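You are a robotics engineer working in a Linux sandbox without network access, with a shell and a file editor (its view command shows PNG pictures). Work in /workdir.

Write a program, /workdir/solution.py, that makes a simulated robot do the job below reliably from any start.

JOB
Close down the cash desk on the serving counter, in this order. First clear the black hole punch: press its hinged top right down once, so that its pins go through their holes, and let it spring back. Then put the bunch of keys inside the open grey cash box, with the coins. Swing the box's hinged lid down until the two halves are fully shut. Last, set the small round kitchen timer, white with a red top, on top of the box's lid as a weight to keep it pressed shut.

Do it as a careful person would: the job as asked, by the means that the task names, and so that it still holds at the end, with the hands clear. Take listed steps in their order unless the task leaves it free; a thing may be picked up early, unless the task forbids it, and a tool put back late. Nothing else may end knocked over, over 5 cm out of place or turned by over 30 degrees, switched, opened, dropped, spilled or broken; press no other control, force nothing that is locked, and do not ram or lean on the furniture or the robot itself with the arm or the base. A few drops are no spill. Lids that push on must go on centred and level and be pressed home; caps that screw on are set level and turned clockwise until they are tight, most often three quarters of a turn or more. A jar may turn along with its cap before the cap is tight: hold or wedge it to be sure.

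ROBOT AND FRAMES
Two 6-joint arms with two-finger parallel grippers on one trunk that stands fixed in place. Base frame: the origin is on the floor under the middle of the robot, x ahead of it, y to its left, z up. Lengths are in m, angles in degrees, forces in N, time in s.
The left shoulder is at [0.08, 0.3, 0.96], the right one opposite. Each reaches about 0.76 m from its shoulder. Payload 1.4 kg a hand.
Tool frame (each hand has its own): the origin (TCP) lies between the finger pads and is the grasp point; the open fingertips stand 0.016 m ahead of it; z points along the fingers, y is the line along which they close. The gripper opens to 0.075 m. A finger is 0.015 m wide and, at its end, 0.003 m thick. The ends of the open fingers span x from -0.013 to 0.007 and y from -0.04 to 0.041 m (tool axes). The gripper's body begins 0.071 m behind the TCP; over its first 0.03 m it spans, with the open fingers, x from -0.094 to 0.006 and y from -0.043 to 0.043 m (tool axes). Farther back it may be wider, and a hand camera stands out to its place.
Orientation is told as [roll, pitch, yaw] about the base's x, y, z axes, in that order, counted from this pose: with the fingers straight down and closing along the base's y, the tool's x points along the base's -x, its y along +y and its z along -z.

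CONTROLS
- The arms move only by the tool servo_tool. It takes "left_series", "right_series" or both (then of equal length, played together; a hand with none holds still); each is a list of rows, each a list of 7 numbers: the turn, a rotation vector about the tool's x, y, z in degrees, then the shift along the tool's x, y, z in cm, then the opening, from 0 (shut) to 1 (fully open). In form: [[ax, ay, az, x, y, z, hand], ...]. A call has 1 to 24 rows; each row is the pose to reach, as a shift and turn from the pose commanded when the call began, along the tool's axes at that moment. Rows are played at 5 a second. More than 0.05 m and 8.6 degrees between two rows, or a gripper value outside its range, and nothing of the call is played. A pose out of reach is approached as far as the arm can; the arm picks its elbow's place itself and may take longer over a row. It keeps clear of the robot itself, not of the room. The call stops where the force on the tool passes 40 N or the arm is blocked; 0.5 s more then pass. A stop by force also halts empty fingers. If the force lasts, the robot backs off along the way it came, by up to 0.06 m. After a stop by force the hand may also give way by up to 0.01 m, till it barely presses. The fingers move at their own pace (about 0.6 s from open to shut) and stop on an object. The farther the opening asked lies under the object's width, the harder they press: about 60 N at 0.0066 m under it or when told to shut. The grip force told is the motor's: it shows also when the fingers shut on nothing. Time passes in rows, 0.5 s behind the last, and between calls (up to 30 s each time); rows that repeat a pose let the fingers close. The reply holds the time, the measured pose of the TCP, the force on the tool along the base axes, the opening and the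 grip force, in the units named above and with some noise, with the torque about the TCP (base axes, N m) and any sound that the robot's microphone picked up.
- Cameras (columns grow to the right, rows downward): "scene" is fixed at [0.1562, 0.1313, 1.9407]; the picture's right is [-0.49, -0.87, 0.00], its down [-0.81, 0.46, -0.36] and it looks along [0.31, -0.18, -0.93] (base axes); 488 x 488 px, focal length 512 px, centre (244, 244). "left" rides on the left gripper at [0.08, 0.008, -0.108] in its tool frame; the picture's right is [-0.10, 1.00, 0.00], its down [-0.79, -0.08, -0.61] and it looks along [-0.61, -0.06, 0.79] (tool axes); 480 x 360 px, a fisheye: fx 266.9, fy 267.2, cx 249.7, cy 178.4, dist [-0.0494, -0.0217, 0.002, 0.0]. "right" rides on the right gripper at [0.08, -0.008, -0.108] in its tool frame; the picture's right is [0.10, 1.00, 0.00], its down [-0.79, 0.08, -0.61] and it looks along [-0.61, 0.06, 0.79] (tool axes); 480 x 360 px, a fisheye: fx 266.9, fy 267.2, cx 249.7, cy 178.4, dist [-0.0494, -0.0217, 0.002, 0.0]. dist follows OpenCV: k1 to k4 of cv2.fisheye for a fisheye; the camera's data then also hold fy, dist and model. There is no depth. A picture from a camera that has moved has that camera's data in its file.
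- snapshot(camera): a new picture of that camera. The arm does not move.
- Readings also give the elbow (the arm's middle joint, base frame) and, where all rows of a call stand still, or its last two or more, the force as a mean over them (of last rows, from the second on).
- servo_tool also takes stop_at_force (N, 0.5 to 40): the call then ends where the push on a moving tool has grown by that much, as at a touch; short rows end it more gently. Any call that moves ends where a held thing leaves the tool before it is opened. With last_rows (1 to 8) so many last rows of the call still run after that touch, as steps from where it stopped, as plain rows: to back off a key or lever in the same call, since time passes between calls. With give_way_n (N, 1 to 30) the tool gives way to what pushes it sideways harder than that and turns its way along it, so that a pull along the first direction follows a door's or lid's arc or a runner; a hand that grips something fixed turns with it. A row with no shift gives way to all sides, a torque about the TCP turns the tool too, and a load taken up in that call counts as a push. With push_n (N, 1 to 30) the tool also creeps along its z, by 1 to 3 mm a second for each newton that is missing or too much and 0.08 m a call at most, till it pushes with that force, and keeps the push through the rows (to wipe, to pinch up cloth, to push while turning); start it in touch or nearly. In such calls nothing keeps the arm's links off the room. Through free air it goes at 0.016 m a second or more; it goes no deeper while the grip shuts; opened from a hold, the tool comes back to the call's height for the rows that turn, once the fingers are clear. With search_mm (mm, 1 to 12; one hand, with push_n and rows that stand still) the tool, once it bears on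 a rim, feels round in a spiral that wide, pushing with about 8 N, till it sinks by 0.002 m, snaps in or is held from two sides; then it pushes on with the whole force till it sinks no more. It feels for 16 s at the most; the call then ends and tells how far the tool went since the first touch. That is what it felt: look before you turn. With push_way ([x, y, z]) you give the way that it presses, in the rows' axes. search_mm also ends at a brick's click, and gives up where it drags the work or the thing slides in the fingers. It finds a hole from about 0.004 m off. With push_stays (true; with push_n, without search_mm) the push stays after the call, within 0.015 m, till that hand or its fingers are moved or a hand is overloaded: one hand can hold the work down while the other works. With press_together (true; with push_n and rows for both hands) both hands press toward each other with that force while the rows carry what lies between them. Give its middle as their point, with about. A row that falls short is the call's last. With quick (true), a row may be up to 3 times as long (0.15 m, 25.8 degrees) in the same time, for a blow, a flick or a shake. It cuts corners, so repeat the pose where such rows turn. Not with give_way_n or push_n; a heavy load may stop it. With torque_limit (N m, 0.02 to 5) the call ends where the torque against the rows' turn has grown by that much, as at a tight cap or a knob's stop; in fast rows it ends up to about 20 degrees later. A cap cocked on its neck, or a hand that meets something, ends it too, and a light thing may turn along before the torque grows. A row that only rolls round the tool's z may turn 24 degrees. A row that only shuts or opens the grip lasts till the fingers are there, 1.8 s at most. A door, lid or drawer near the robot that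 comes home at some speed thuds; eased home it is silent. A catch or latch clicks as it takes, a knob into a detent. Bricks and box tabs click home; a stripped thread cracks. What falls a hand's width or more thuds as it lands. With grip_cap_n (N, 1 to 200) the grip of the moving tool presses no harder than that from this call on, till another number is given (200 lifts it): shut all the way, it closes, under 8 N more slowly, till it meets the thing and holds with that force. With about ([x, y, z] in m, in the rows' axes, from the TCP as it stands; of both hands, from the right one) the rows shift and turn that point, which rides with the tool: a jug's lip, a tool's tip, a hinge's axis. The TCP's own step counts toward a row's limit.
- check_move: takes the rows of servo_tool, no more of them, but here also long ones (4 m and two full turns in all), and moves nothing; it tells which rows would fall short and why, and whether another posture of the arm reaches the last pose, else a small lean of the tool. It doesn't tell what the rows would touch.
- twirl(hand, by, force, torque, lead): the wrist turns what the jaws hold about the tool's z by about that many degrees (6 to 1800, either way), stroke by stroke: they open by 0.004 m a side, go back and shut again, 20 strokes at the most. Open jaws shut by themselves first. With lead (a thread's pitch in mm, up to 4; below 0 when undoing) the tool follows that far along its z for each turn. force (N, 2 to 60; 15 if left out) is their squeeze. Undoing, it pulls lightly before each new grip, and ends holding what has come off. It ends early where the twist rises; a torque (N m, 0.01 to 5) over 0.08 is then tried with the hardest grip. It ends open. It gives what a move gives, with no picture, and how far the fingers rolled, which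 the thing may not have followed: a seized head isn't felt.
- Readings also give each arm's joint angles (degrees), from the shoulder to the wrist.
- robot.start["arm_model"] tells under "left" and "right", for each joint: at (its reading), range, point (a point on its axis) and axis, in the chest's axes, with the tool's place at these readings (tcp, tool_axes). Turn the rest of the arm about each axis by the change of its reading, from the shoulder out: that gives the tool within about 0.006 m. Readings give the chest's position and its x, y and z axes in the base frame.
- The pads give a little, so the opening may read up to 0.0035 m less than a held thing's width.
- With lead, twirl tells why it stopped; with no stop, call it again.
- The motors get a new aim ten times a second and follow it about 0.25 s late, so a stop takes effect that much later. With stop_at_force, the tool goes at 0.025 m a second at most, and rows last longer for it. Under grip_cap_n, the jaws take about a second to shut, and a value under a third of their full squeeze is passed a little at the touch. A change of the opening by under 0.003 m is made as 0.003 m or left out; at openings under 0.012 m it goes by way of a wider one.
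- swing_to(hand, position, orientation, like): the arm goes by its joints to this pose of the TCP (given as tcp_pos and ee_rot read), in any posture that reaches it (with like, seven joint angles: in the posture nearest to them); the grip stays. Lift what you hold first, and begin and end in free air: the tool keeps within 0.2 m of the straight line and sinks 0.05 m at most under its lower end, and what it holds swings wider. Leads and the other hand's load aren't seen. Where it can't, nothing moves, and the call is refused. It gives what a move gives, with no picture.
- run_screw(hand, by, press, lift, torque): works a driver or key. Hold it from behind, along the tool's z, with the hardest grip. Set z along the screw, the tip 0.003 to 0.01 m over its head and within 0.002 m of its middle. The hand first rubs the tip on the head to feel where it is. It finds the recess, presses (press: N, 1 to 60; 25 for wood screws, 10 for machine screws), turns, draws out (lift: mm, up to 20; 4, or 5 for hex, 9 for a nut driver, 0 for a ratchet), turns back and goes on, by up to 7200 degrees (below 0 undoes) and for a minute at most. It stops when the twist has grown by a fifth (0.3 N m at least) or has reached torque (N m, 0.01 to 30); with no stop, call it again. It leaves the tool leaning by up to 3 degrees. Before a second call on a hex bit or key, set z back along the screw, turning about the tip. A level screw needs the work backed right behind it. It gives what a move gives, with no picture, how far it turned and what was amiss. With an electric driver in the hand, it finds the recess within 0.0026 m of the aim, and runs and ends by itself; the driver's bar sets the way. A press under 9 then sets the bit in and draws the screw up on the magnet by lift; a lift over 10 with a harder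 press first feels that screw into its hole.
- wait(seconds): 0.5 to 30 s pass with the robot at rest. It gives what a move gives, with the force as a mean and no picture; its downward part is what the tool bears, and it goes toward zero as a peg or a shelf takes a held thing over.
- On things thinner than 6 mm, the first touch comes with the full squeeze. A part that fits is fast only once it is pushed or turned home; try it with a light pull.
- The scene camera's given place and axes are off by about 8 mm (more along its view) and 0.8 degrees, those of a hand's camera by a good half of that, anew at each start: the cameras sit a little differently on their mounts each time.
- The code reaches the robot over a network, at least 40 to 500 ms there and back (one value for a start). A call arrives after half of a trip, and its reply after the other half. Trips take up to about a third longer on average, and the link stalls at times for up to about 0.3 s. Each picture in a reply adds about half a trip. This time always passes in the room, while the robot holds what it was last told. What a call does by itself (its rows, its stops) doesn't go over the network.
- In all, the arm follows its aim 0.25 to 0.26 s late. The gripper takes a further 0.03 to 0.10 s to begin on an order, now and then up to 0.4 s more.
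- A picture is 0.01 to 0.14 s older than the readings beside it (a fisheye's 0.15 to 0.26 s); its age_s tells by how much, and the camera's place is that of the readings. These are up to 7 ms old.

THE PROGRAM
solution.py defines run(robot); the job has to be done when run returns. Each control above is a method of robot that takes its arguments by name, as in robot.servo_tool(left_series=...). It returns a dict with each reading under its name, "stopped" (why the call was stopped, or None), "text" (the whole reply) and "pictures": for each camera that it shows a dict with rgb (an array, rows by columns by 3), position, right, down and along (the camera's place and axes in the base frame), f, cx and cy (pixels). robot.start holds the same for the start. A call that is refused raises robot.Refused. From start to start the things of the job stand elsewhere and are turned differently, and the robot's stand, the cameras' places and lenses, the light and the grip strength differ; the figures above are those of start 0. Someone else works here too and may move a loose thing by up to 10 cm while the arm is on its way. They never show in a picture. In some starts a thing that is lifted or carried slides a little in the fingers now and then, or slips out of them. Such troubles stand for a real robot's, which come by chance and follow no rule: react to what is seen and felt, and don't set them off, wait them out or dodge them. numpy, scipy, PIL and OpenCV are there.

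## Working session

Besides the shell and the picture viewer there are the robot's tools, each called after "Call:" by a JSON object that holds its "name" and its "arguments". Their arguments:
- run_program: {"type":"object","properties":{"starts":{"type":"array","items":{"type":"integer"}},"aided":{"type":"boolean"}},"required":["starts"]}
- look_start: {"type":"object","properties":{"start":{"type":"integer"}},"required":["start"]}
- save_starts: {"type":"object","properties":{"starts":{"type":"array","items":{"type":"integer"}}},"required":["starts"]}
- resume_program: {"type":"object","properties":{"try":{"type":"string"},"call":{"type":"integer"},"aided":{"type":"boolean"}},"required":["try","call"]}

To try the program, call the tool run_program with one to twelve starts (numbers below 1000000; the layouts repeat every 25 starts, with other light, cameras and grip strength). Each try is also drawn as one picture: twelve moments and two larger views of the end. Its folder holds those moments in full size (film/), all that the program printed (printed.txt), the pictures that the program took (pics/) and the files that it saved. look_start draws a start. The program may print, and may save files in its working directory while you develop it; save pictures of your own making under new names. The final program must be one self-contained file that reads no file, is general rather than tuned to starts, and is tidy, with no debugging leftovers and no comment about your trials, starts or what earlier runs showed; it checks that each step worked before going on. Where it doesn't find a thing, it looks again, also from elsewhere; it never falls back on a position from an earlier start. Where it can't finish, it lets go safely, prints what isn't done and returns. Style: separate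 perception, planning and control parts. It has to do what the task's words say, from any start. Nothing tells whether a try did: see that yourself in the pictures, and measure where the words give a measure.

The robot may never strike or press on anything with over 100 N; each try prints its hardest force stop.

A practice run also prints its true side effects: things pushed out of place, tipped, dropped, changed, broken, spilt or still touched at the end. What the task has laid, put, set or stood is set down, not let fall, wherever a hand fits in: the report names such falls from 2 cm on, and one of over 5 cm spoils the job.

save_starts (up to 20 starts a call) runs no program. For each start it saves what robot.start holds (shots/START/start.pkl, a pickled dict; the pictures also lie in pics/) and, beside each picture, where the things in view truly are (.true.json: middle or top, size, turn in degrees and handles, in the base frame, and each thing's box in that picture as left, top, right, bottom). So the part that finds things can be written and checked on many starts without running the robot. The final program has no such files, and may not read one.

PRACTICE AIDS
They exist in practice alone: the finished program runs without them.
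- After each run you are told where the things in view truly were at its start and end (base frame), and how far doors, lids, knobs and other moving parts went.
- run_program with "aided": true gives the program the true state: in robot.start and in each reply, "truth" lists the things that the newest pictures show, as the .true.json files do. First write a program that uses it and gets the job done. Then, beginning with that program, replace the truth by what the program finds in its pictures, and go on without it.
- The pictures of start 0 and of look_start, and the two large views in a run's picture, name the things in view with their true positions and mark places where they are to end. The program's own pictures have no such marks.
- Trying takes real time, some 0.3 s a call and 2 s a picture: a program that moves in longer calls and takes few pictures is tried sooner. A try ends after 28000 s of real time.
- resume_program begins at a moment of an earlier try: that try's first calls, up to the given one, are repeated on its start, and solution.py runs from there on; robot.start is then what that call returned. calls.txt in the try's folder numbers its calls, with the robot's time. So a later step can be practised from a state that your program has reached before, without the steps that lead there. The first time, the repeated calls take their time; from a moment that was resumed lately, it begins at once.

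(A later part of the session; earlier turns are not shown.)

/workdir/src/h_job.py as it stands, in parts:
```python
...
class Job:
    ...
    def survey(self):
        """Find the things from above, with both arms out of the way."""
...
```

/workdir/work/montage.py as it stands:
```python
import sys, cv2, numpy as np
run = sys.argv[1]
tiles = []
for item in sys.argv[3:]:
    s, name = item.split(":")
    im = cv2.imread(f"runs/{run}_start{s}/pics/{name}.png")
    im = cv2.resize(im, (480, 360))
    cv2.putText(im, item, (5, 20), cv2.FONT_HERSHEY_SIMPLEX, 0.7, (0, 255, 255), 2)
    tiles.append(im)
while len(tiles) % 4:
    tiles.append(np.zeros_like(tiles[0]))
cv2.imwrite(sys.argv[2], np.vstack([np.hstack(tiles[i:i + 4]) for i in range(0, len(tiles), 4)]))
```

Call:
{"name": "run_program", "arguments": {"starts": [224,225,226,227,228,229,230,231,232,233,234,235], "aided": false}}

```text
start 224: the program ran to its end; ended at 317 s after 159 calls; force stops 0; side effects: none; picture: runs/029_start224/film.png
truly, at the start (base frame, m): hole punch lever middle [0.56, 0.21, 0.938], turned to -0.0 degrees (shut 0.0, open 16.0); bunch of keys middle [0.589, -0.308, 0.883], turned -31.0 degrees; cash box top [0.572, -0.12, 0.884], turned 21.0 degrees; cash box lid middle [0.526, 0.002, 1.014], turned to 105.0 degrees (shut 0.0, open 105.0); kitchen timer middle [0.487, 0.08, 0.897], turned 170.0 degrees; coin middle [0.514, -0.174, 0.885], turned 125.0 degrees; coin middle [0.493, -0.128, 0.885], turned -35.0 degrees; hole punch middle [0.57, 0.21, 0.899], turned -90.0 degrees; coin middle [0.56, -0.153, 0.885], turned 85.0 degrees; coin middle [0.539, -0.108, 0.885], turned -75.0 degrees; dial middle [0.487, 0.08, 0.928], turned to 0.0 degrees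 (shut 0.0, open 355.0); cash box middle [0.572, -0.12, 0.906], turned 21.0 degrees; coin middle [0.605, -0.132, 0.885], turned 45.0 degrees; coin middle [0.584, -0.087, 0.885], turned -115.0 degrees; coin middle [0.651, -0.112, 0.885], turned 4.0 degrees; guest pager middle [0.72, 0.3, 0.89], turned -90.0 degrees
truly, at the end (base frame, m): hole punch lever middle [0.56, 0.21, 0.938], turned to -0.0 degrees (shut 0.0, open 16.0); cash box lid middle [0.573, -0.122, 0.956], turned to -0.0 degrees (shut 0.0, open 105.0); kitchen timer middle [0.597, -0.158, 0.98], turned 93.0 degrees; hole punch middle [0.57, 0.21, 0.899], turned -90.0 degrees; desk bell middle [0.62, 0.57, 0.911], turned 90.0 degrees; dial middle [0.597, -0.158, 1.01], turned to 0.0 degrees (shut 0.0, open 355.0)
truly, parts that move: hole punch lever turns from 0 (shut) to 16 (open) degrees: -0 at the start, -0 to 16 on the way, -0 at the end; cash box lid turns from 0 (shut) to 105 (open) degrees: 105 at the start, -0 to 105 on the way, -0 at the end; dial turns from 0 (shut) to 355 (open) degrees: 0 at the start, 0 to 0 on the way, 0 at the end; card reader cancel key slides from 0 (shut) to 2 (open) mm: -0 at the start, -0 to -0 on the way, -0 at the end; card reader enter key slides from 0 (shut) to 2 (open) mm: -0 at the start, -0 to -0 on the way, -0 at the end; butter lid turns from 0 (shut) to 95 (open) degrees: -0 at the start, -0 to -0 on the way, -0 at the end; coffee machine switch turns from -7 (shut) to 7 (open) degrees: -7 at the start, -7 to -7 on the way, -7 at the end; coffee machine lid turns from 0 (shut) to 100 (open) degrees: -0 at the start, -0 to -0 on the way, -0 at the end
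The cash desk is closed down.

start 225: the program ran to its end; ended at 331 s after 164 calls; force stops 0; side effects: none; picture: runs/029_start225/film.png
truly, at the start (base frame, m): hole punch lever middle [0.51, 0.26, 0.938], turned to -0.0 degrees (shut 0.0, open 16.0); bunch of keys middle [0.481, -0.286, 0.883], turned 82.0 degrees; cash box top [0.507, -0.05, 0.884], turned -93.0 degrees; cash box lid middle [0.637, -0.056, 1.014], turned to 105.0 degrees (shut 0.0, open 105.0); kitchen timer middle [0.489, 0.132, 0.897], turned -92.0 degrees; hole punch middle [0.52, 0.26, 0.899], turned -90.0 degrees; coin middle [0.484, -0.126, 0.885], turned -109.0 degrees; dial middle [0.489, 0.132, 0.928], turned to 0.0 degrees (shut 0.0, open 355.0); coin middle [0.483, -0.076, 0.885], turned -69.0 degrees; coin middle [0.534, -0.124, 0.885], turned 91.0 degrees; coin middle [0.533, -0.074, 0.885], turned 131.0 degrees; cash box middle [0.507, -0.05, 0.906], turned -93.0 degrees; coin middle [0.481, -0.026, 0.885], turned -29.0 degrees; coin middle [0.48, 0.024, 0.885], turned 11.0 degrees; card reader cancel key middle [0.64, -0.411, 0.905], slid to -0.0 (shut 0.0, open 0.002); coin middle [0.531, -0.024, 0.885], turned 171.0 degrees
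truly, at the end (base frame, m): hole punch lever middle [0.51, 0.26, 0.938], turned to -0.0 degrees (shut 0.0, open 16.0); cash box lid middle [0.504, -0.05, 0.956], turned to -0.0 degrees (shut 0.0, open 105.0); kitchen timer middle [0.464, -0.049, 0.98], turned -112.0 degrees; hole punch middle [0.52, 0.26, 0.899], turned -90.0 degrees; desk bell middle [0.57, 0.62, 0.911], turned 90.0 degrees; card reader enter key middle [0.635, -0.443, 0.905], slid to -0.0 (shut 0.0, open 0.002); card reader cancel key middle [0.64, -0.411, 0.905], slid to -0.0 (shut 0.0, open 0.002); dial middle [0.464, -0.049, 1.01], turned to 0.0 degrees (shut 0.0, open 355.0); card reader five key middle [0.669, -0.433, 0.911], slid to -0.0 (shut 0.0, open 0.002)
truly, parts that move: hole punch lever turns from 0 (shut) to 16 (open) degrees: -0 at the start, -0 to 16 on the way, -0 at the end; cash box lid turns from 0 (shut) to 105 (open) degrees: 105 at the start, -0 to 105 on the way, -0 at the end; dial turns from 0 (shut) to 355 (open) degrees: 0 at the start, 0 to 0 on the way, 0 at the end; card reader cancel key slides from 0 (shut) to 2 (open) mm: -0 at the start, -0 to -0 on the way, -0 at the end; card reader enter key slides from 0 (shut) to 2 (open) mm: -0 at the start, -0 to -0 on the way, -0 at the end; pager three key slides from 0 (shut) to 4 (open) mm: -0 at the start, -0 to -0 on the way, -0 at the end; coffee machine switch turns from -7 (shut) to 7 (open) degrees: -7 at the start, -7 to -7 on the way, -7 at the end; card reader five key slides from 0 (shut) to 2 (open) mm: -0 at the start, -0 to -0 on the way, -0 at the end
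weight_lid: the hand does not see the timer as expected
The cash desk is closed down.

start 226: the program ran to its end; ended at 360 s after 156 calls; force stops 0; side effects: none; picture: runs/029_start226/film.png
truly, at the start (base frame, m): hole punch lever middle [0.46, 0.21, 0.938], turned to -0.0 degrees (shut 0.0, open 16.0); bunch of keys middle [0.503, -0.371, 0.883], turned -58.0 degrees; cash box top [0.463, -0.128, 0.884], turned -125.0 degrees; cash box lid middle [0.569, -0.203, 1.014], turned to 105.0 degrees (shut 0.0, open 105.0); kitchen timer middle [0.399, 0.09, 0.897], turned 55.0 degrees; coin middle [0.403, -0.179, 0.885], turned -141.0 degrees; coin middle [0.446, -0.205, 0.885], turned 59.0 degrees; hole punch middle [0.47, 0.21, 0.899], turned -90.0 degrees; coin middle [0.429, -0.136, 0.885], turned -101.0 degrees; coin middle [0.471, -0.162, 0.885], turned 99.0 degrees; cash box middle [0.463, -0.128, 0.906], turned -125.0 degrees; dial middle [0.399, 0.09, 0.928], turned to 0.0 degrees (shut 0.0, open 355.0); coin middle [0.455, -0.094, 0.885], turned -61.0 degrees; coin middle [0.497, -0.12, 0.885], turned 139.0 degrees; coin middle [0.48, -0.051, 0.885], turned -21.0 degrees; coin middle [0.523, -0.077, 0.885], turned 179.0 degrees
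truly, at the end (base frame, m): hole punch lever middle [0.46, 0.21, 0.938], turned to -0.0 degrees (shut 0.0, open 16.0); cash box top [0.463, -0.128, 0.884], turned -125.0 degrees; cash box lid middle [0.461, -0.127, 0.956], turned to -0.0 degrees (shut 0.0, open 105.0); kitchen timer middle [0.419, -0.102, 0.98], turned -19.0 degrees; coin middle [0.403, -0.179, 0.885], turned -141.0 degrees; coin middle [0.446, -0.205, 0.885], turned 59.0 degrees; desk bell middle [0.52, 0.57, 0.911], turned 90.0 degrees; hole punch middle [0.47, 0.21, 0.899], turned -90.0 degrees; dial middle [0.419, -0.102, 1.01], turned to 0.0 degrees (shut 0.0, open 355.0); coin middle [0.429, -0.136, 0.885], turned -102.0 degrees; card reader enter key middle [0.585, -0.493, 0.905], slid to -0.0 (shut 0.0, open 0.002); card reader cancel key middle [0.59, -0.461, 0.905], slid to -0.0 (shut 0.0, open 0.002); coin middle [0.471, -0.162, 0.885], turned 99.0 degrees; cash box middle [0.463, -0.128, 0.906], turned -125.0 degrees; card reader five key middle [0.619, -0.483, 0.911], slid to -0.0 (shut 0.0, open 0.002); guest pager middle [0.62, 0.3, 0.89], turned -90.0 degrees
truly, parts that move: hole punch lever turns from 0 (shut) to 16 (open) degrees: -0 at the start, -0 to 16 on the way, -0 at the end; cash box lid turns from 0 (shut) to 105 (open) degrees: 105 at the start, -0 to 105 on the way, -0 at the end; dial turns from 0 (shut) to 355 (open) degrees: 0 at the start, 0 to 0 on the way, 0 at the end; card reader cancel key slides from 0 (shut) to 2 (open) mm: -0 at the start, -0 to -0 on the way, -0 at the end; card reader enter key slides from 0 (shut) to 2 (open) mm: -0 at the start, -0 to -0 on the way, -0 at the end; card reader five key slides from 0 (shut) to 2 (open) mm: -0 at the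 start, -0 to -0 on the way, -0 at the end; pager one key slides from 0 (shut) to 4 (open) mm: -0 at the start, -0 to -0 on the way, -0 at the end; pager four key slides from 0 (shut) to 4 (open) mm: -0 at the start, -0 to -0 on the way, -0 at the end
stow_keys: the keys have moved
The cash desk is closed down.

start 227: the program ran to its end; ended at 356 s after 164 calls; force stops 0; side effects: none; picture: runs/029_start227/film.png
truly, at the start (base frame, m): hole punch lever middle [0.56, 0.26, 0.938], turned to -0.0 degrees (shut 0.0, open 16.0); bunch of keys middle [0.496, -0.31, 0.883], turned -96.0 degrees; cash box top [0.544, -0.105, 0.884], turned 101.0 degrees; cash box lid middle [0.416, -0.13, 1.014], turned to 105.0 degrees (shut 0.0, open 105.0); kitchen timer middle [0.568, 0.128, 0.897], turned -108.0 degrees; hole punch middle [0.57, 0.26, 0.899], turned -90.0 degrees; dial middle [0.568, 0.128, 0.928], turned to 0.0 degrees (shut 0.0, open 355.0); coin middle [0.54, -0.184, 0.885], turned 45.0 degrees; coin middle [0.526, -0.136, 0.885], turned 5.0 degrees; coin middle [0.513, -0.087, 0.885], turned -35.0 degrees; cash box middle [0.544, -0.105, 0.906], turned 101.0 degrees; coin middle [0.588, -0.171, 0.885], turned -155.0 degrees; coin middle [0.575, -0.123, 0.885], turned 165.0 degrees; coin middle [0.5, -0.039, 0.885], turned -75.0 degrees; guest pager middle [0.72, 0.21, 0.89], turned -90.0 degrees; coin middle [0.562, -0.074, 0.885], turned 125.0 degrees
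truly, at the end (base frame, m): hole punch lever middle [0.56, 0.26, 0.938], turned to -0.0 degrees (shut 0.0, open 16.0); cash box lid middle [0.546, -0.105, 0.956], turned to -0.0 degrees (shut 0.0, open 105.0); kitchen timer middle [0.499, -0.106, 0.98], turned -115.0 degrees; hole punch middle [0.57, 0.26, 0.899], turned -90.0 degrees; dial middle [0.499, -0.106, 1.01], turned to 0.1 degrees (shut 0.0, open 355.0)
truly, parts that move: hole punch lever turns from 0 (shut) to 16 (open) degrees: -0 at the start, -0 to 16 on the way, -0 at the end; cash box lid turns from 0 (shut) to 105 (open) degrees: 105 at the start, -0 to 105 on the way, -0 at the end; dial turns from 0 (shut) to 355 (open) degrees: 0 at the start, 0 to 0.1 on the way, 0.1 at the end; card reader cancel key slides from 0 (shut) to 2 (open) mm: -0 at the start, -0 to -0 on the way, -0 at the end; card reader enter key slides from 0 (shut) to 2 (open) mm: -0 at the start, -0 to -0 on the way, -0 at the end; butter lid turns from 0 (shut) to 95 (open) degrees: -0 at the start, -0 to -0 on the way, -0 at the end; pager one key slides from 0 (shut) to 4 (open) mm: -0 at the start, -0 to -0 on the way, -0 at the end; pager four key slides from 0 (shut) to 4 (open) mm: -0 at the start, -0 to -0 on the way, -0 at the end
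The cash desk is closed down.

start 228: the program ran to its end; ended at 365 s after 152 calls; force stops 0; side effects: none; picture: runs/029_start228/film.png
truly, at the start (base frame, m): hole punch lever middle [0.51, 0.16, 0.938], turned to -0.0 degrees (shut 0.0, open 16.0); bunch of keys middle [0.532, -0.506, 0.883], turned -152.0 degrees; cash box top [0.522, -0.209, 0.884], turned -176.0 degrees; cash box lid middle [0.532, -0.339, 1.014], turned to 105.0 degrees (shut 0.0, open 105.0); kitchen timer middle [0.559, 0.036, 0.897], turned 26.0 degrees; coin middle [0.451, -0.244, 0.885], turned 8.0 degrees; coin middle [0.444, -0.195, 0.885], turned 168.0 degrees; coin middle [0.501, -0.237, 0.885], turned 48.0 degrees; coin middle [0.494, -0.188, 0.885], turned -152.0 degrees; cash box middle [0.522, -0.209, 0.906], turned -176.0 degrees; coin middle [0.55, -0.23, 0.885], turned 88.0 degrees; coin middle [0.543, -0.181, 0.885], turned -112.0 degrees; hole punch middle [0.52, 0.16, 0.899], turned -90.0 degrees; coin middle [0.6, -0.223, 0.885], turned 128.0 degrees; coin middle [0.593, -0.174, 0.885], turned -72.0 degrees; desk bell middle [0.57, 0.52, 0.911], turned 90.0 degrees
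truly, at the end (base frame, m): hole punch lever middle [0.51, 0.16, 0.938], turned to -0.0 degrees (shut 0.0, open 16.0); cash box lid middle [0.522, -0.207, 0.956], turned to -0.0 degrees (shut 0.0, open 105.0); kitchen timer middle [0.523, -0.168, 0.98], turned 63.0 degrees; coin middle [0.451, -0.244, 0.885], turned 8.0 degrees; coin middle [0.501, -0.237, 0.885], turned 48.0 degrees; desk bell middle [0.57, 0.52, 0.911], turned 90.0 degrees; cash box middle [0.522, -0.209, 0.906], turned -176.0 degrees; dial middle [0.523, -0.168, 1.01], turned to 0.0 degrees (shut 0.0, open 355.0); coin middle [0.551, -0.25, 0.885], turned 89.0 degrees; hole punch middle [0.52, 0.16, 0.899], turned -90.0 degrees; card reader cancel key middle [0.64, -0.511, 0.905], slid to -0.0 (shut 0.0, open 0.002); coin middle [0.6, -0.223, 0.885], turned 128.0 degrees; card reader enter key middle [0.635, -0.543, 0.905], slid to -0.0 (shut 0.0, open 0.002)
truly, parts that move: hole punch lever turns from 0 (shut) to 16 (open) degrees: -0 at the start, -0 to 16 on the way, -0 at the end; cash box lid turns from 0 (shut) to 105 (open) degrees: 105 at the start, -0 to 105 on the way, -0 at the end; dial turns from 0 (shut) to 355 (open) degrees: 0 at the start, 0 to 0 on the way, 0 at the end; card reader cancel key slides from 0 (shut) to 2 (open) mm: -0 at the start, -0 to -0 on the way, -0 at the end; butter lid turns from 0 (shut) to 95 (open) degrees: -0 at the start, -0 to -0 on the way, -0 at the end; card reader enter key slides from 0 (shut) to 2 (open) mm: -0 at the start, -0 to -0 on the way, -0 at the end; pager one key slides from 0 (shut) to 4 (open) mm: -0 at the start, -0 to -0 on the way, -0 at the end; card reader five key slides from 0 (shut) to 2 (open) mm: -0 at the start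, -0 to -0 on the way, -0 at the end
The cash desk is closed down.

start 229: the program ran to its end; ended at 379 s after 162 calls; force stops 0; side effects: none; picture: runs/029_start229/film.png
truly, at the start (base frame, m): hole punch lever middle [0.51, 0.21, 0.938], turned to -0.0 degrees (shut 0.0, open 16.0); bunch of keys middle [0.466, -0.415, 0.883], turned -90.0 degrees; cash box top [0.551, -0.155, 0.884], turned -96.0 degrees; cash box lid middle [0.68, -0.169, 1.014], turned to 105.0 degrees (shut 0.0, open 105.0); kitchen timer middle [0.509, 0.06, 0.897], turned -54.0 degrees; coin middle [0.523, -0.229, 0.885], turned -112.0 degrees; hole punch middle [0.52, 0.21, 0.899], turned -90.0 degrees; coin middle [0.525, -0.179, 0.885], turned -72.0 degrees; coin middle [0.573, -0.231, 0.885], turned 88.0 degrees; coin middle [0.527, -0.129, 0.885], turned -32.0 degrees; cash box middle [0.551, -0.155, 0.906], turned -96.0 degrees; coin middle [0.575, -0.181, 0.885], turned 128.0 degrees; coin middle [0.529, -0.079, 0.885], turned 8.0 degrees; dial middle [0.509, 0.06, 0.928], turned to 0.0 degrees (shut 0.0, open 355.0); coin middle [0.577, -0.131, 0.885], turned 168.0 degrees; coin middle [0.579, -0.081, 0.885], turned -152.0 degrees
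truly, at the end (base frame, m): hole punch lever middle [0.51, 0.21, 0.938], turned to -0.0 degrees (shut 0.0, open 16.0); bunch of keys middle [0.547, -0.149, 0.888], turned -36.0 degrees; cash box top [0.551, -0.155, 0.884], turned -96.0 degrees; cash box lid middle [0.549, -0.155, 0.956], turned to -0.0 degrees (shut 0.0, open 105.0); kitchen timer middle [0.51, -0.151, 0.98], turned -77.0 degrees; coin middle [0.523, -0.229, 0.885], turned -112.0 degrees; hole punch middle [0.52, 0.21, 0.899], turned -90.0 degrees; desk bell middle [0.57, 0.57, 0.911], turned 90.0 degrees; dial middle [0.51, -0.151, 1.01], turned to 0.0 degrees (shut 0.0, open 355.0); coin middle [0.526, -0.179, 0.885], turned -72.0 degrees; coin middle [0.573, -0.231, 0.885], turned 88.0 degrees; card reader enter key middle [0.635, -0.493, 0.905], slid to -0.0 (shut 0.0, open 0.002); card reader cancel key middle [0.64, -0.461, 0.905], slid to -0.0 (shut 0.0, open 0.002); cash box middle [0.551, -0.155, 0.906], turned -96.0 degrees; coin middle [0.527, -0.129, 0.885], turned -32.0 degrees; coin middle [0.575, -0.181, 0.885], turned 128.0 degrees
truly, parts that move: hole punch lever turns from 0 (shut) to 16 (open) degrees: -0 at the start, -0 to 16 on the way, -0 at the end; cash box lid turns from 0 (shut) to 105 (open) degrees: 105 at the start, -0 to 105 on the way, -0 at the end; dial turns from 0 (shut) to 355 (open) degrees: 0 at the start, 0 to 0 on the way, 0 at the end; card reader cancel key slides from 0 (shut) to 2 (open) mm: -0 at the start, -0 to -0 on the way, -0 at the end; card reader enter key slides from 0 (shut) to 2 (open) mm: -0 at the start, -0 to -0 on the way, -0 at the end; butter lid turns from 0 (shut) to 95 (open) degrees: -0 at the start, -0 to -0 on the way, -0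 at the end; pager three key slides from 0 (shut) to 4 (open) mm: -0 at the start, -0 to -0 on the way, -0 at the end; pager six key slides from 0 (shut) to 4 (open) mm: -0 at the start, -0 to -0 on the way, -0 at the end
The cash desk is closed down.

start 230: the program ran to its end; ended at 353 s after 161 calls; force stops 0; side effects: none; picture: runs/029_start230/film.png
truly, at the start (base frame, m): hole punch lever middle [0.51, 0.21, 0.938], turned to -0.0 degrees (shut 0.0, open 16.0); bunch of keys middle [0.468, -0.442, 0.883], turned -13.0 degrees; cash box top [0.509, -0.09, 0.884], turned 7.0 degrees; cash box lid middle [0.493, 0.039, 1.014], turned to 105.0 degrees (shut 0.0, open 105.0); kitchen timer middle [0.491, 0.08, 0.897], turned 83.0 degrees; coin middle [0.44, -0.129, 0.885], turned 111.0 degrees; hole punch middle [0.52, 0.21, 0.899], turned -90.0 degrees; coin middle [0.431, -0.08, 0.885], turned -49.0 degrees; coin middle [0.489, -0.119, 0.885], turned 71.0 degrees; coin middle [0.48, -0.07, 0.885], turned -89.0 degrees; dial middle [0.491, 0.08, 0.928], turned to 0.0 degrees (shut 0.0, open 355.0); cash box middle [0.509, -0.09, 0.906], turned 7.0 degrees; coin middle [0.538, -0.11, 0.885], turned 31.0 degrees; coin middle [0.529, -0.061, 0.885], turned -129.0 degrees; coin middle [0.587, -0.1, 0.885], turned -9.0 degrees; guest pager middle [0.67, 0.3, 0.89], turned -90.0 degrees
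truly, at the end (base frame, m): hole punch lever middle [0.51, 0.21, 0.938], turned to -0.0 degrees (shut 0.0, open 16.0); cash box lid middle [0.509, -0.092, 0.956], turned to -0.0 degrees (shut 0.0, open 105.0); kitchen timer middle [0.503, -0.046, 0.98], turned 31.0 degrees; hole punch middle [0.52, 0.21, 0.899], turned -90.0 degrees; card reader enter key middle [0.635, -0.493, 0.905], slid to -0.0 (shut 0.0, open 0.002); card reader cancel key middle [0.64, -0.461, 0.905], slid to -0.0 (shut 0.0, open 0.002); cash box middle [0.509, -0.09, 0.906], turned 7.0 degrees
truly, parts that move: hole punch lever turns from 0 (shut) to 16 (open) degrees: -0 at the start, -0 to 16 on the way, -0 at the end; cash box lid turns from 0 (shut) to 105 (open) degrees: 105 at the start, -0 to 105 on the way, -0 at the end; dial turns from 0 (shut) to 355 (open) degrees: 0 at the start, 0 to 0 on the way, 0 at the end; card reader cancel key slides from 0 (shut) to 2 (open) mm: -0 at the start, -0 to -0 on the way, -0 at the end; card reader enter key slides from 0 (shut) to 2 (open) mm: -0 at the start, -0 to -0 on the way, -0 at the end; coffee machine switch turns from -7 (shut) to 7 (open) degrees: -7 at the start, -7 to -7 on the way, -7 at the end; butter lid turns from 0 (shut) to 95 (open) degrees: -0 at the start, -0 to -0 on the way, -0 at the end; forks drawer slides from 0 (shut) to 416 (open) mm: 0 at the start, 0 to 0 on the way, 0 at the end
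weight_lid: the hand does not see the timer as expected
The cash desk is closed down.

start 231: the program ran to its end; ended at 348 s after 170 calls; force stops 0; side effects: none; picture: runs/029_start231/film.png
truly, at the start (base frame, m): hole punch lever middle [0.56, 0.21, 0.938], turned to -0.0 degrees (shut 0.0, open 16.0); bunch of keys middle [0.539, -0.292, 0.883], turned 42.0 degrees; cash box top [0.575, -0.098, 0.884], turned 4.0 degrees; cash box lid middle [0.565, 0.032, 1.014], turned to 105.0 degrees (shut 0.0, open 105.0); kitchen timer middle [0.627, 0.06, 0.897], turned -167.0 degrees; coin middle [0.505, -0.134, 0.885], turned 109.0 degrees; hole punch middle [0.57, 0.21, 0.899], turned -90.0 degrees; coin middle [0.554, -0.126, 0.885], turned 68.0 degrees; coin middle [0.497, -0.084, 0.885], turned -52.0 degrees; coin middle [0.547, -0.077, 0.885], turned -92.0 degrees; cash box middle [0.575, -0.098, 0.906], turned 4.0 degrees; coin middle [0.603, -0.119, 0.885], turned 28.0 degrees; coin middle [0.596, -0.07, 0.885], turned -132.0 degrees; coin middle [0.653, -0.112, 0.885], turned -12.0 degrees; guest pager middle [0.72, 0.3, 0.89], turned -90.0 degrees; dial middle [0.627, 0.06, 0.928], turned to 0.0 degrees (shut 0.0, open 355.0)
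truly, at the end (base frame, m): hole punch lever middle [0.56, 0.21, 0.938], turned to -0.0 degrees (shut 0.0, open 16.0); cash box lid middle [0.575, -0.1, 0.956], turned to -0.0 degrees (shut 0.0, open 105.0); kitchen timer middle [0.551, -0.057, 0.98], turned 170.0 degrees; hole punch middle [0.57, 0.21, 0.899], turned -90.0 degrees
truly, parts that move: hole punch lever turns from 0 (shut) to 16 (open) degrees: -0 at the start, -0 to 16 on the way, -0 at the end; cash box lid turns from 0 (shut) to 105 (open) degrees: 105 at the start, -0 to 105 on the way, -0 at the end; dial turns from 0 (shut) to 355 (open) degrees: 0 at the start, 0 to 0 on the way, 0 at the end; card reader cancel key slides from 0 (shut) to 2 (open) mm: -0 at the start, -0 to -0 on the way, -0 at the end; card reader enter key slides from 0 (shut) to 2 (open) mm: -0 at the start, -0 to -0 on the way, -0 at the end; coffee machine switch turns from -7 (shut) to 7 (open) degrees: -7 at the start, -7 to -7 on the way, -7 at the end; card reader five key slides from 0 (shut) to 2 (open) mm: -0 at the start, -0 to -0 on the way, -0 at the end; butter lid turns from 0 (shut) to 95 (open) degrees: -0 at the start, -0 to -0 on the way, -0 at the end
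The cash desk is closed down.

start 232: the program ran to its end; ended at 369 s after 170 calls; force stops 0; side effects: none; picture: runs/029_start232/film.png
truly, at the start (base frame, m): hole punch lever middle [0.56, 0.21, 0.938], turned to -0.0 degrees (shut 0.0, open 16.0); bunch of keys middle [0.561, -0.396, 0.883], turned -167.0 degrees; cash box top [0.588, -0.104, 0.884], turned 20.0 degrees; cash box lid middle [0.544, 0.018, 1.014], turned to 105.0 degrees (shut 0.0, open 105.0); kitchen timer middle [0.62, 0.086, 0.897], turned 88.0 degrees; coin middle [0.529, -0.157, 0.885], turned 124.0 degrees; hole punch middle [0.57, 0.21, 0.899], turned -90.0 degrees; coin middle [0.509, -0.111, 0.885], turned -36.0 degrees; coin middle [0.575, -0.137, 0.885], turned 84.0 degrees; coin middle [0.555, -0.091, 0.885], turned -76.0 degrees; cash box middle [0.588, -0.104, 0.906], turned 20.0 degrees; coin middle [0.621, -0.117, 0.885], turned 44.0 degrees; coin middle [0.601, -0.071, 0.885], turned -116.0 degrees; dial middle [0.62, 0.086, 0.928], turned to 0.0 degrees (shut 0.0, open 355.0); guest pager middle [0.72, 0.3, 0.89], turned -90.0 degrees; card reader cancel key middle [0.69, -0.461, 0.905], slid to -0.0 (shut 0.0, open 0.002)
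truly, at the end (base frame, m): hole punch lever middle [0.56, 0.21, 0.938], turned to -0.0 degrees (shut 0.0, open 16.0); cash box lid middle [0.589, -0.106, 0.956], turned to -0.0 degrees (shut 0.0, open 105.0); kitchen timer middle [0.563, -0.068, 0.98], turned 38.0 degrees; hole punch middle [0.57, 0.21, 0.899], turned -90.0 degrees
truly, parts that move: hole punch lever turns from 0 (shut) to 16 (open) degrees: -0 at the start, -0 to 16 on the way, -0 at the end; cash box lid turns from 0 (shut) to 105 (open) degrees: 105 at the start, -0 to 105 on the way, -0 at the end; dial turns from 0 (shut) to 355 (open) degrees: 0 at the start, 0 to 0.1 on the way, 0.1 at the end; card reader cancel key slides from 0 (shut) to 2 (open) mm: -0 at the start, -0 to -0 on the way, -0 at the end; card reader enter key slides from 0 (shut) to 2 (open) mm: -0 at the start, -0 to -0 on the way, -0 at the end; coffee machine switch turns from -7 (shut) to 7 (open) degrees: -7 at the start, -7 to -7 on the way, -7 at the end; card reader five key slides from 0 (shut) to 2 (open) mm: -0 at the start, -0 to -0 on the way, -0 at the end; butter lid turns from 0 (shut) to 95 (open) degrees: -0 at the start, -0 to -0 on the way, -0 at the end
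stow_keys: the keys have moved
The cash desk is closed down.

start 233: the program ran to its end; ended at 345 s after 159 calls; force stops 0; side effects: none; picture: runs/029_start233/film.png
truly, at the start (base frame, m): hole punch lever middle [0.51, 0.26, 0.938], turned to -0.0 degrees (shut 0.0, open 16.0); bunch of keys middle [0.458, -0.307, 0.883], turned -145.0 degrees; cash box top [0.531, -0.095, 0.884], turned 174.0 degrees; cash box lid middle [0.517, -0.224, 1.014], turned to 105.0 degrees (shut 0.0, open 105.0); kitchen timer middle [0.532, 0.126, 0.897], turned 90.0 degrees; hole punch middle [0.52, 0.26, 0.899], turned -90.0 degrees; coin middle [0.455, -0.117, 0.885], turned -2.0 degrees; coin middle [0.505, -0.119, 0.885], turned 38.0 degrees; coin middle [0.457, -0.067, 0.885], turned 158.0 degrees; dial middle [0.532, 0.126, 0.928], turned to 0.0 degrees (shut 0.0, open 355.0); cash box middle [0.531, -0.095, 0.906], turned 174.0 degrees; coin middle [0.507, -0.069, 0.885], turned -162.0 degrees; coin middle [0.555, -0.121, 0.885], turned 78.0 degrees; coin middle [0.557, -0.071, 0.885], turned -122.0 degrees; coin middle [0.605, -0.123, 0.885], turned 118.0 degrees; card reader cancel key middle [0.64, -0.411, 0.905], slid to -0.0 (shut 0.0, open 0.002)
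truly, at the end (base frame, m): hole punch lever middle [0.51, 0.26, 0.938], turned to -0.0 degrees (shut 0.0, open 16.0); bunch of keys middle [0.537, -0.086, 0.888], turned 142.0 degrees; cash box lid middle [0.532, -0.093, 0.956], turned to -0.0 degrees (shut 0.0, open 105.0); kitchen timer middle [0.529, -0.052, 0.98], turned 134.0 degrees; hole punch middle [0.52, 0.26, 0.899], turned -90.0 degrees; coin middle [0.456, -0.117, 0.885], turned -2.0 degrees; desk bell middle [0.57, 0.62, 0.911], turned 90.0 degrees; card reader enter key middle [0.635, -0.443, 0.905], slid to -0.0 (shut 0.0, open 0.002); card reader cancel key middle [0.64, -0.411, 0.905], slid to -0.0 (shut 0.0, open 0.002); coin middle [0.506, -0.119, 0.885], turned 38.0 degrees
truly, parts that move: hole punch lever turns from 0 (shut) to 16 (open) degrees: -0 at the start, -0 to 16 on the way, -0 at the end; cash box lid turns from 0 (shut) to 105 (open) degrees: 105 at the start, -0 to 105 on the way, -0 at the end; dial turns from 0 (shut) to 355 (open) degrees: 0 at the start, 0 to 0 on the way, 0 at the end; card reader cancel key slides from 0 (shut) to 2 (open) mm: -0 at the start, -0 to -0 on the way, -0 at the end; card reader enter key slides from 0 (shut) to 2 (open) mm: -0 at the start, -0 to -0 on the way, -0 at the end; card reader five key slides from 0 (shut) to 2 (open) mm: -0 at the start, -0 to -0 on the way, -0 at the end; coffee machine switch turns from -7 (shut) to 7 (open) degrees: -7 at the start, -7 to -7 on the way, -7 at the end; pager one key slides from 0 (shut) to 4 (open) mm: -0 at the start, -0 to -0 on the way, -0 at the end
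The cash desk is closed down.

start 234: the program ran to its end; ended at 324 s after 158 calls; force stops 0; side effects: none; picture: runs/029_start234/film.png
truly, at the start (base frame, m): hole punch lever middle [0.56, 0.26, 0.938], turned to -0.0 degrees (shut 0.0, open 16.0); bunch of keys middle [0.539, -0.358, 0.883], turned 136.0 degrees; cash box top [0.579, -0.064, 0.884], turned 62.0 degrees; cash box lid middle [0.465, -0.002, 1.014], turned to 105.0 degrees (shut 0.0, open 105.0); kitchen timer middle [0.574, 0.136, 0.897], turned -11.0 degrees; hole punch middle [0.57, 0.26, 0.899], turned -90.0 degrees; coin middle [0.525, -0.122, 0.885], turned 6.0 degrees; coin middle [0.571, -0.143, 0.885], turned 166.0 degrees; dial middle [0.574, 0.136, 0.928], turned to 0.0 degrees (shut 0.0, open 355.0); coin middle [0.546, -0.076, 0.885], turned -34.0 degrees; coin middle [0.591, -0.097, 0.885], turned 126.0 degrees; cash box middle [0.579, -0.064, 0.906], turned 62.0 degrees; coin middle [0.567, -0.031, 0.885], turned -75.0 degrees; card reader cancel key middle [0.69, -0.411, 0.905], slid to -0.0 (shut 0.0, open 0.002); card reader enter key middle [0.685, -0.443, 0.905], slid to -0.0 (shut 0.0, open 0.002); coin middle [0.612, -0.052, 0.885], turned 86.0 degrees
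truly, at the end (base frame, m): hole punch lever middle [0.56, 0.26, 0.938], turned to -0.0 degrees (shut 0.0, open 16.0); cash box lid middle [0.581, -0.065, 0.956], turned to -0.0 degrees (shut 0.0, open 105.0); kitchen timer middle [0.54, -0.041, 0.98], turned -44.0 degrees; hole punch middle [0.57, 0.26, 0.899], turned -90.0 degrees
truly, parts that move: hole punch lever turns from 0 (shut) to 16 (open) degrees: -0 at the start, -0 to 16 on the way, -0 at the end; cash box lid turns from 0 (shut) to 105 (open) degrees: 105 at the start, -0 to 105 on the way, -0 at the end; dial turns from 0 (shut) to 355 (open) degrees: 0 at the start, 0 to 0 on the way, 0 at the end; card reader cancel key slides from 0 (shut) to 2 (open) mm: -0 at the start, -0 to -0 on the way, -0 at the end; card reader enter key slides from 0 (shut) to 2 (open) mm: -0 at the start, -0 to -0 on the way, -0 at the end; coffee machine switch turns from -7 (shut) to 7 (open) degrees: -7 at the start, -7 to -7 on the way, -7 at the end; butter lid turns from 0 (shut) to 95 (open) degrees: -0 at the start, -0 to -0 on the way, -0 at the end; pager one key slides from 0 (shut) to 4 (open) mm: -0 at the start, -0 to -0 on the way, -0 at the end
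The cash desk is closed down.

start 235: the program ran to its end; ended at 309 s after 150 calls; force stops 0; side effects: none; picture: runs/029_start235/film.png
truly, at the start (base frame, m): hole punch lever middle [0.46, 0.21, 0.938], turned to -0.0 degrees (shut 0.0, open 16.0); bunch of keys middle [0.515, -0.384, 0.883], turned 9.0 degrees; cash box top [0.46, -0.083, 0.884], turned -169.0 degrees; cash box lid middle [0.485, -0.211, 1.014], turned to 105.0 degrees (shut 0.0, open 105.0); kitchen timer middle [0.437, 0.082, 0.897], turned -141.0 degrees; hole punch middle [0.47, 0.21, 0.899], turned -90.0 degrees; coin middle [0.394, -0.127, 0.885], turned 15.0 degrees; coin middle [0.442, -0.114, 0.885], turned 55.0 degrees; coin middle [0.381, -0.079, 0.885], turned 175.0 degrees; dial middle [0.437, 0.082, 0.928], turned to 0.0 degrees (shut 0.0, open 355.0); coin middle [0.429, -0.065, 0.885], turned -145.0 degrees; cash box middle [0.46, -0.083, 0.906], turned -169.0 degrees; coin middle [0.491, -0.101, 0.885], turned 95.0 degrees; coin middle [0.478, -0.052, 0.885], turned -105.0 degrees; guest pager middle [0.62, 0.3, 0.89], turned -90.0 degrees; coin middle [0.539, -0.087, 0.885], turned 135.0 degrees
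truly, at the end (base frame, m): hole punch lever middle [0.46, 0.21, 0.938], turned to -0.0 degrees (shut 0.0, open 16.0); cash box lid middle [0.46, -0.081, 0.956], turned to -0.0 degrees (shut 0.0, open 105.0); kitchen timer middle [0.448, -0.038, 0.98], turned 149.0 degrees; hole punch middle [0.47, 0.21, 0.899], turned -90.0 degrees; card reader enter key middle [0.585, -0.493, 0.905], slid to -0.0 (shut 0.0, open 0.002); card reader cancel key middle [0.59, -0.461, 0.905], slid to -0.0 (shut 0.0, open 0.002); card reader five key middle [0.619, -0.483, 0.911], slid to -0.0 (shut 0.0, open 0.002); guest pager middle [0.62, 0.3, 0.89], turned -90.0 degrees; cash box middle [0.46, -0.083, 0.906], turned -169.0 degrees; dial middle [0.448, -0.038, 1.01], turned to 0.0 degrees (shut 0.0, open 355.0)
truly, parts that move: hole punch lever turns from 0 (shut) to 16 (open) degrees: -0 at the start, -0 to 16 on the way, -0 at the end; cash box lid turns from 0 (shut) to 105 (open) degrees: 105 at the start, -0 to 105 on the way, -0 at the end; dial turns from 0 (shut) to 355 (open) degrees: 0 at the start, 0 to 0 on the way, 0 at the end; card reader cancel key slides from 0 (shut) to 2 (open) mm: -0 at the start, -0 to -0 on the way, -0 at the end; card reader enter key slides from 0 (shut) to 2 (open) mm: -0 at the start, -0 to -0 on the way, -0 at the end; card reader five key slides from 0 (shut) to 2 (open) mm: -0 at the start, -0 to -0 on the way, -0 at the end; butter lid turns from 0 (shut) to 95 (open) degrees: -0 at the start, -0 to -0 on the way, -0 at the end; coffee machine switch turns from -7 (shut) to 7 (open) degrees: -7 at the start, -7 to -7 on the way, -7 at the end
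The cash desk is closed down.
```

```bash
cd /workdir && cat > work/keysin.py <<'EOF'
"""Montage of the picture taken after the keys' release: the second one before the lid's survey."""
import sys, glob, os, subprocess
run = sys.argv[1]; items = []
for D in sorted(glob.glob(f"runs/{run}_*")):
    names = [os.path.basename(p)[:-4] for p in sorted(glob.glob(D + "/pics/*.png"))]
    num = [int(n[:3]) for n in names]
    gaps = [(num[i] - num[i - 1], i) for i in range(1, len(names)) if names[i].endswith("scene")]
    i = max(gaps)[1] - 2
    while names[i].endswith("scene"): i -= 1
    items.append(D.split("start")[1] + ":" + names[i])
subprocess.run(["python3", "work/montage.py", run, "work/m.png"] + items + sys.argv[2:])
EOF
for s in 225 230; do ls runs/029_start$s/pics/*.png | xargs -n1 basename | sed 's/.png//' | tail -13 | tr '\n' ' '; echo; done
python3 work/keysin.py 029 && python3 -c "
import cv2; im=cv2.imread('work/m.png'); cv2.imwrite('work/m.png',cv2.resize(im,None,fx=.7,fy=.7,interpolation=cv2.INTER_AREA))"
```

```text
085_right 101_right 105_right 144_scene 149_left 154_scene 159_left 162_left 166_left 173_left 177_left 178_left 196_scene 
090_right 105_right 109_right 139_scene 144_right 149_scene 154_left 157_left 162_left 169_left 173_left 174_left 193_scene 
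```

View /workdir/work/m.png

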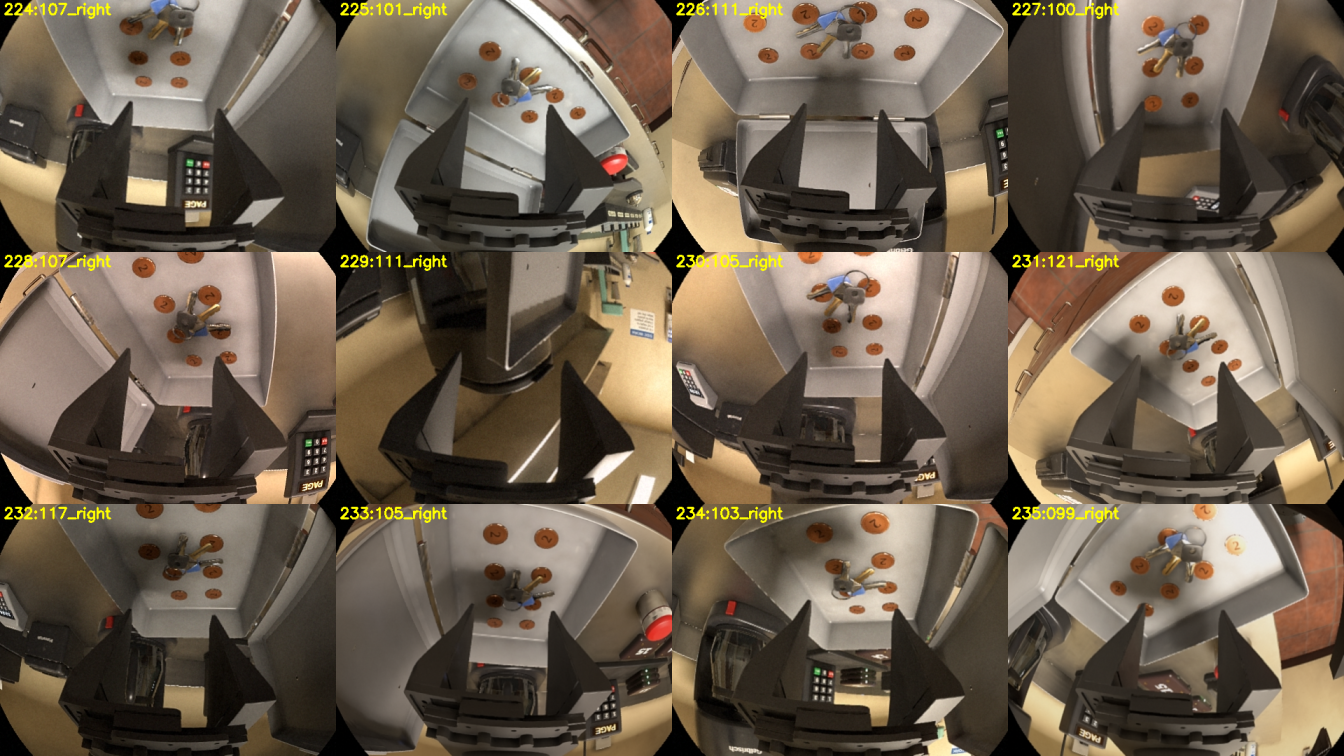

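```bash
cd /workdir && wc -l solution.py && md5sum solution.py && cp solution.py work/keep_029_final.py && ls runs | tail -14 && cat work/montage.py && cat runs/029_start225/printed.txt && cat runs/029_start230/printed.txt
```

```text
1736 solution.py
9d02aa7af8e6ae5019a681f8e2b3ec55  solution.py
028_start213
028_start216
029_start224
029_start225
029_start226
029_start227
029_start228
029_start229
029_start230
029_start231
029_start232
029_start233
029_start234
029_start235
import sys, cv2, numpy as np
run = sys.argv[1]
tiles = []
for item in sys.argv[3:]:
    s, name = item.split(":")
    im = cv2.imread(f"runs/{run}_start{s}/pics/{name}.png")
    im = cv2.resize(im, (480, 360))
    cv2.putText(im, item, (5, 20), cv2.FONT_HERSHEY_SIMPLEX, 0.7, (0, 255, 255), 2)
    tiles.append(im)
while len(tiles) % 4:
    tiles.append(np.zeros_like(tiles[0]))
cv2.imwrite(sys.argv[2], np.vstack([np.hstack(tiles[i:i + 4]) for i in range(0, len(tiles), 4)]))
weight_lid: the hand does not see the timer as expected
The cash desk is closed down.
weight_lid: the hand does not see the timer as expected
The cash desk is closed down.
```

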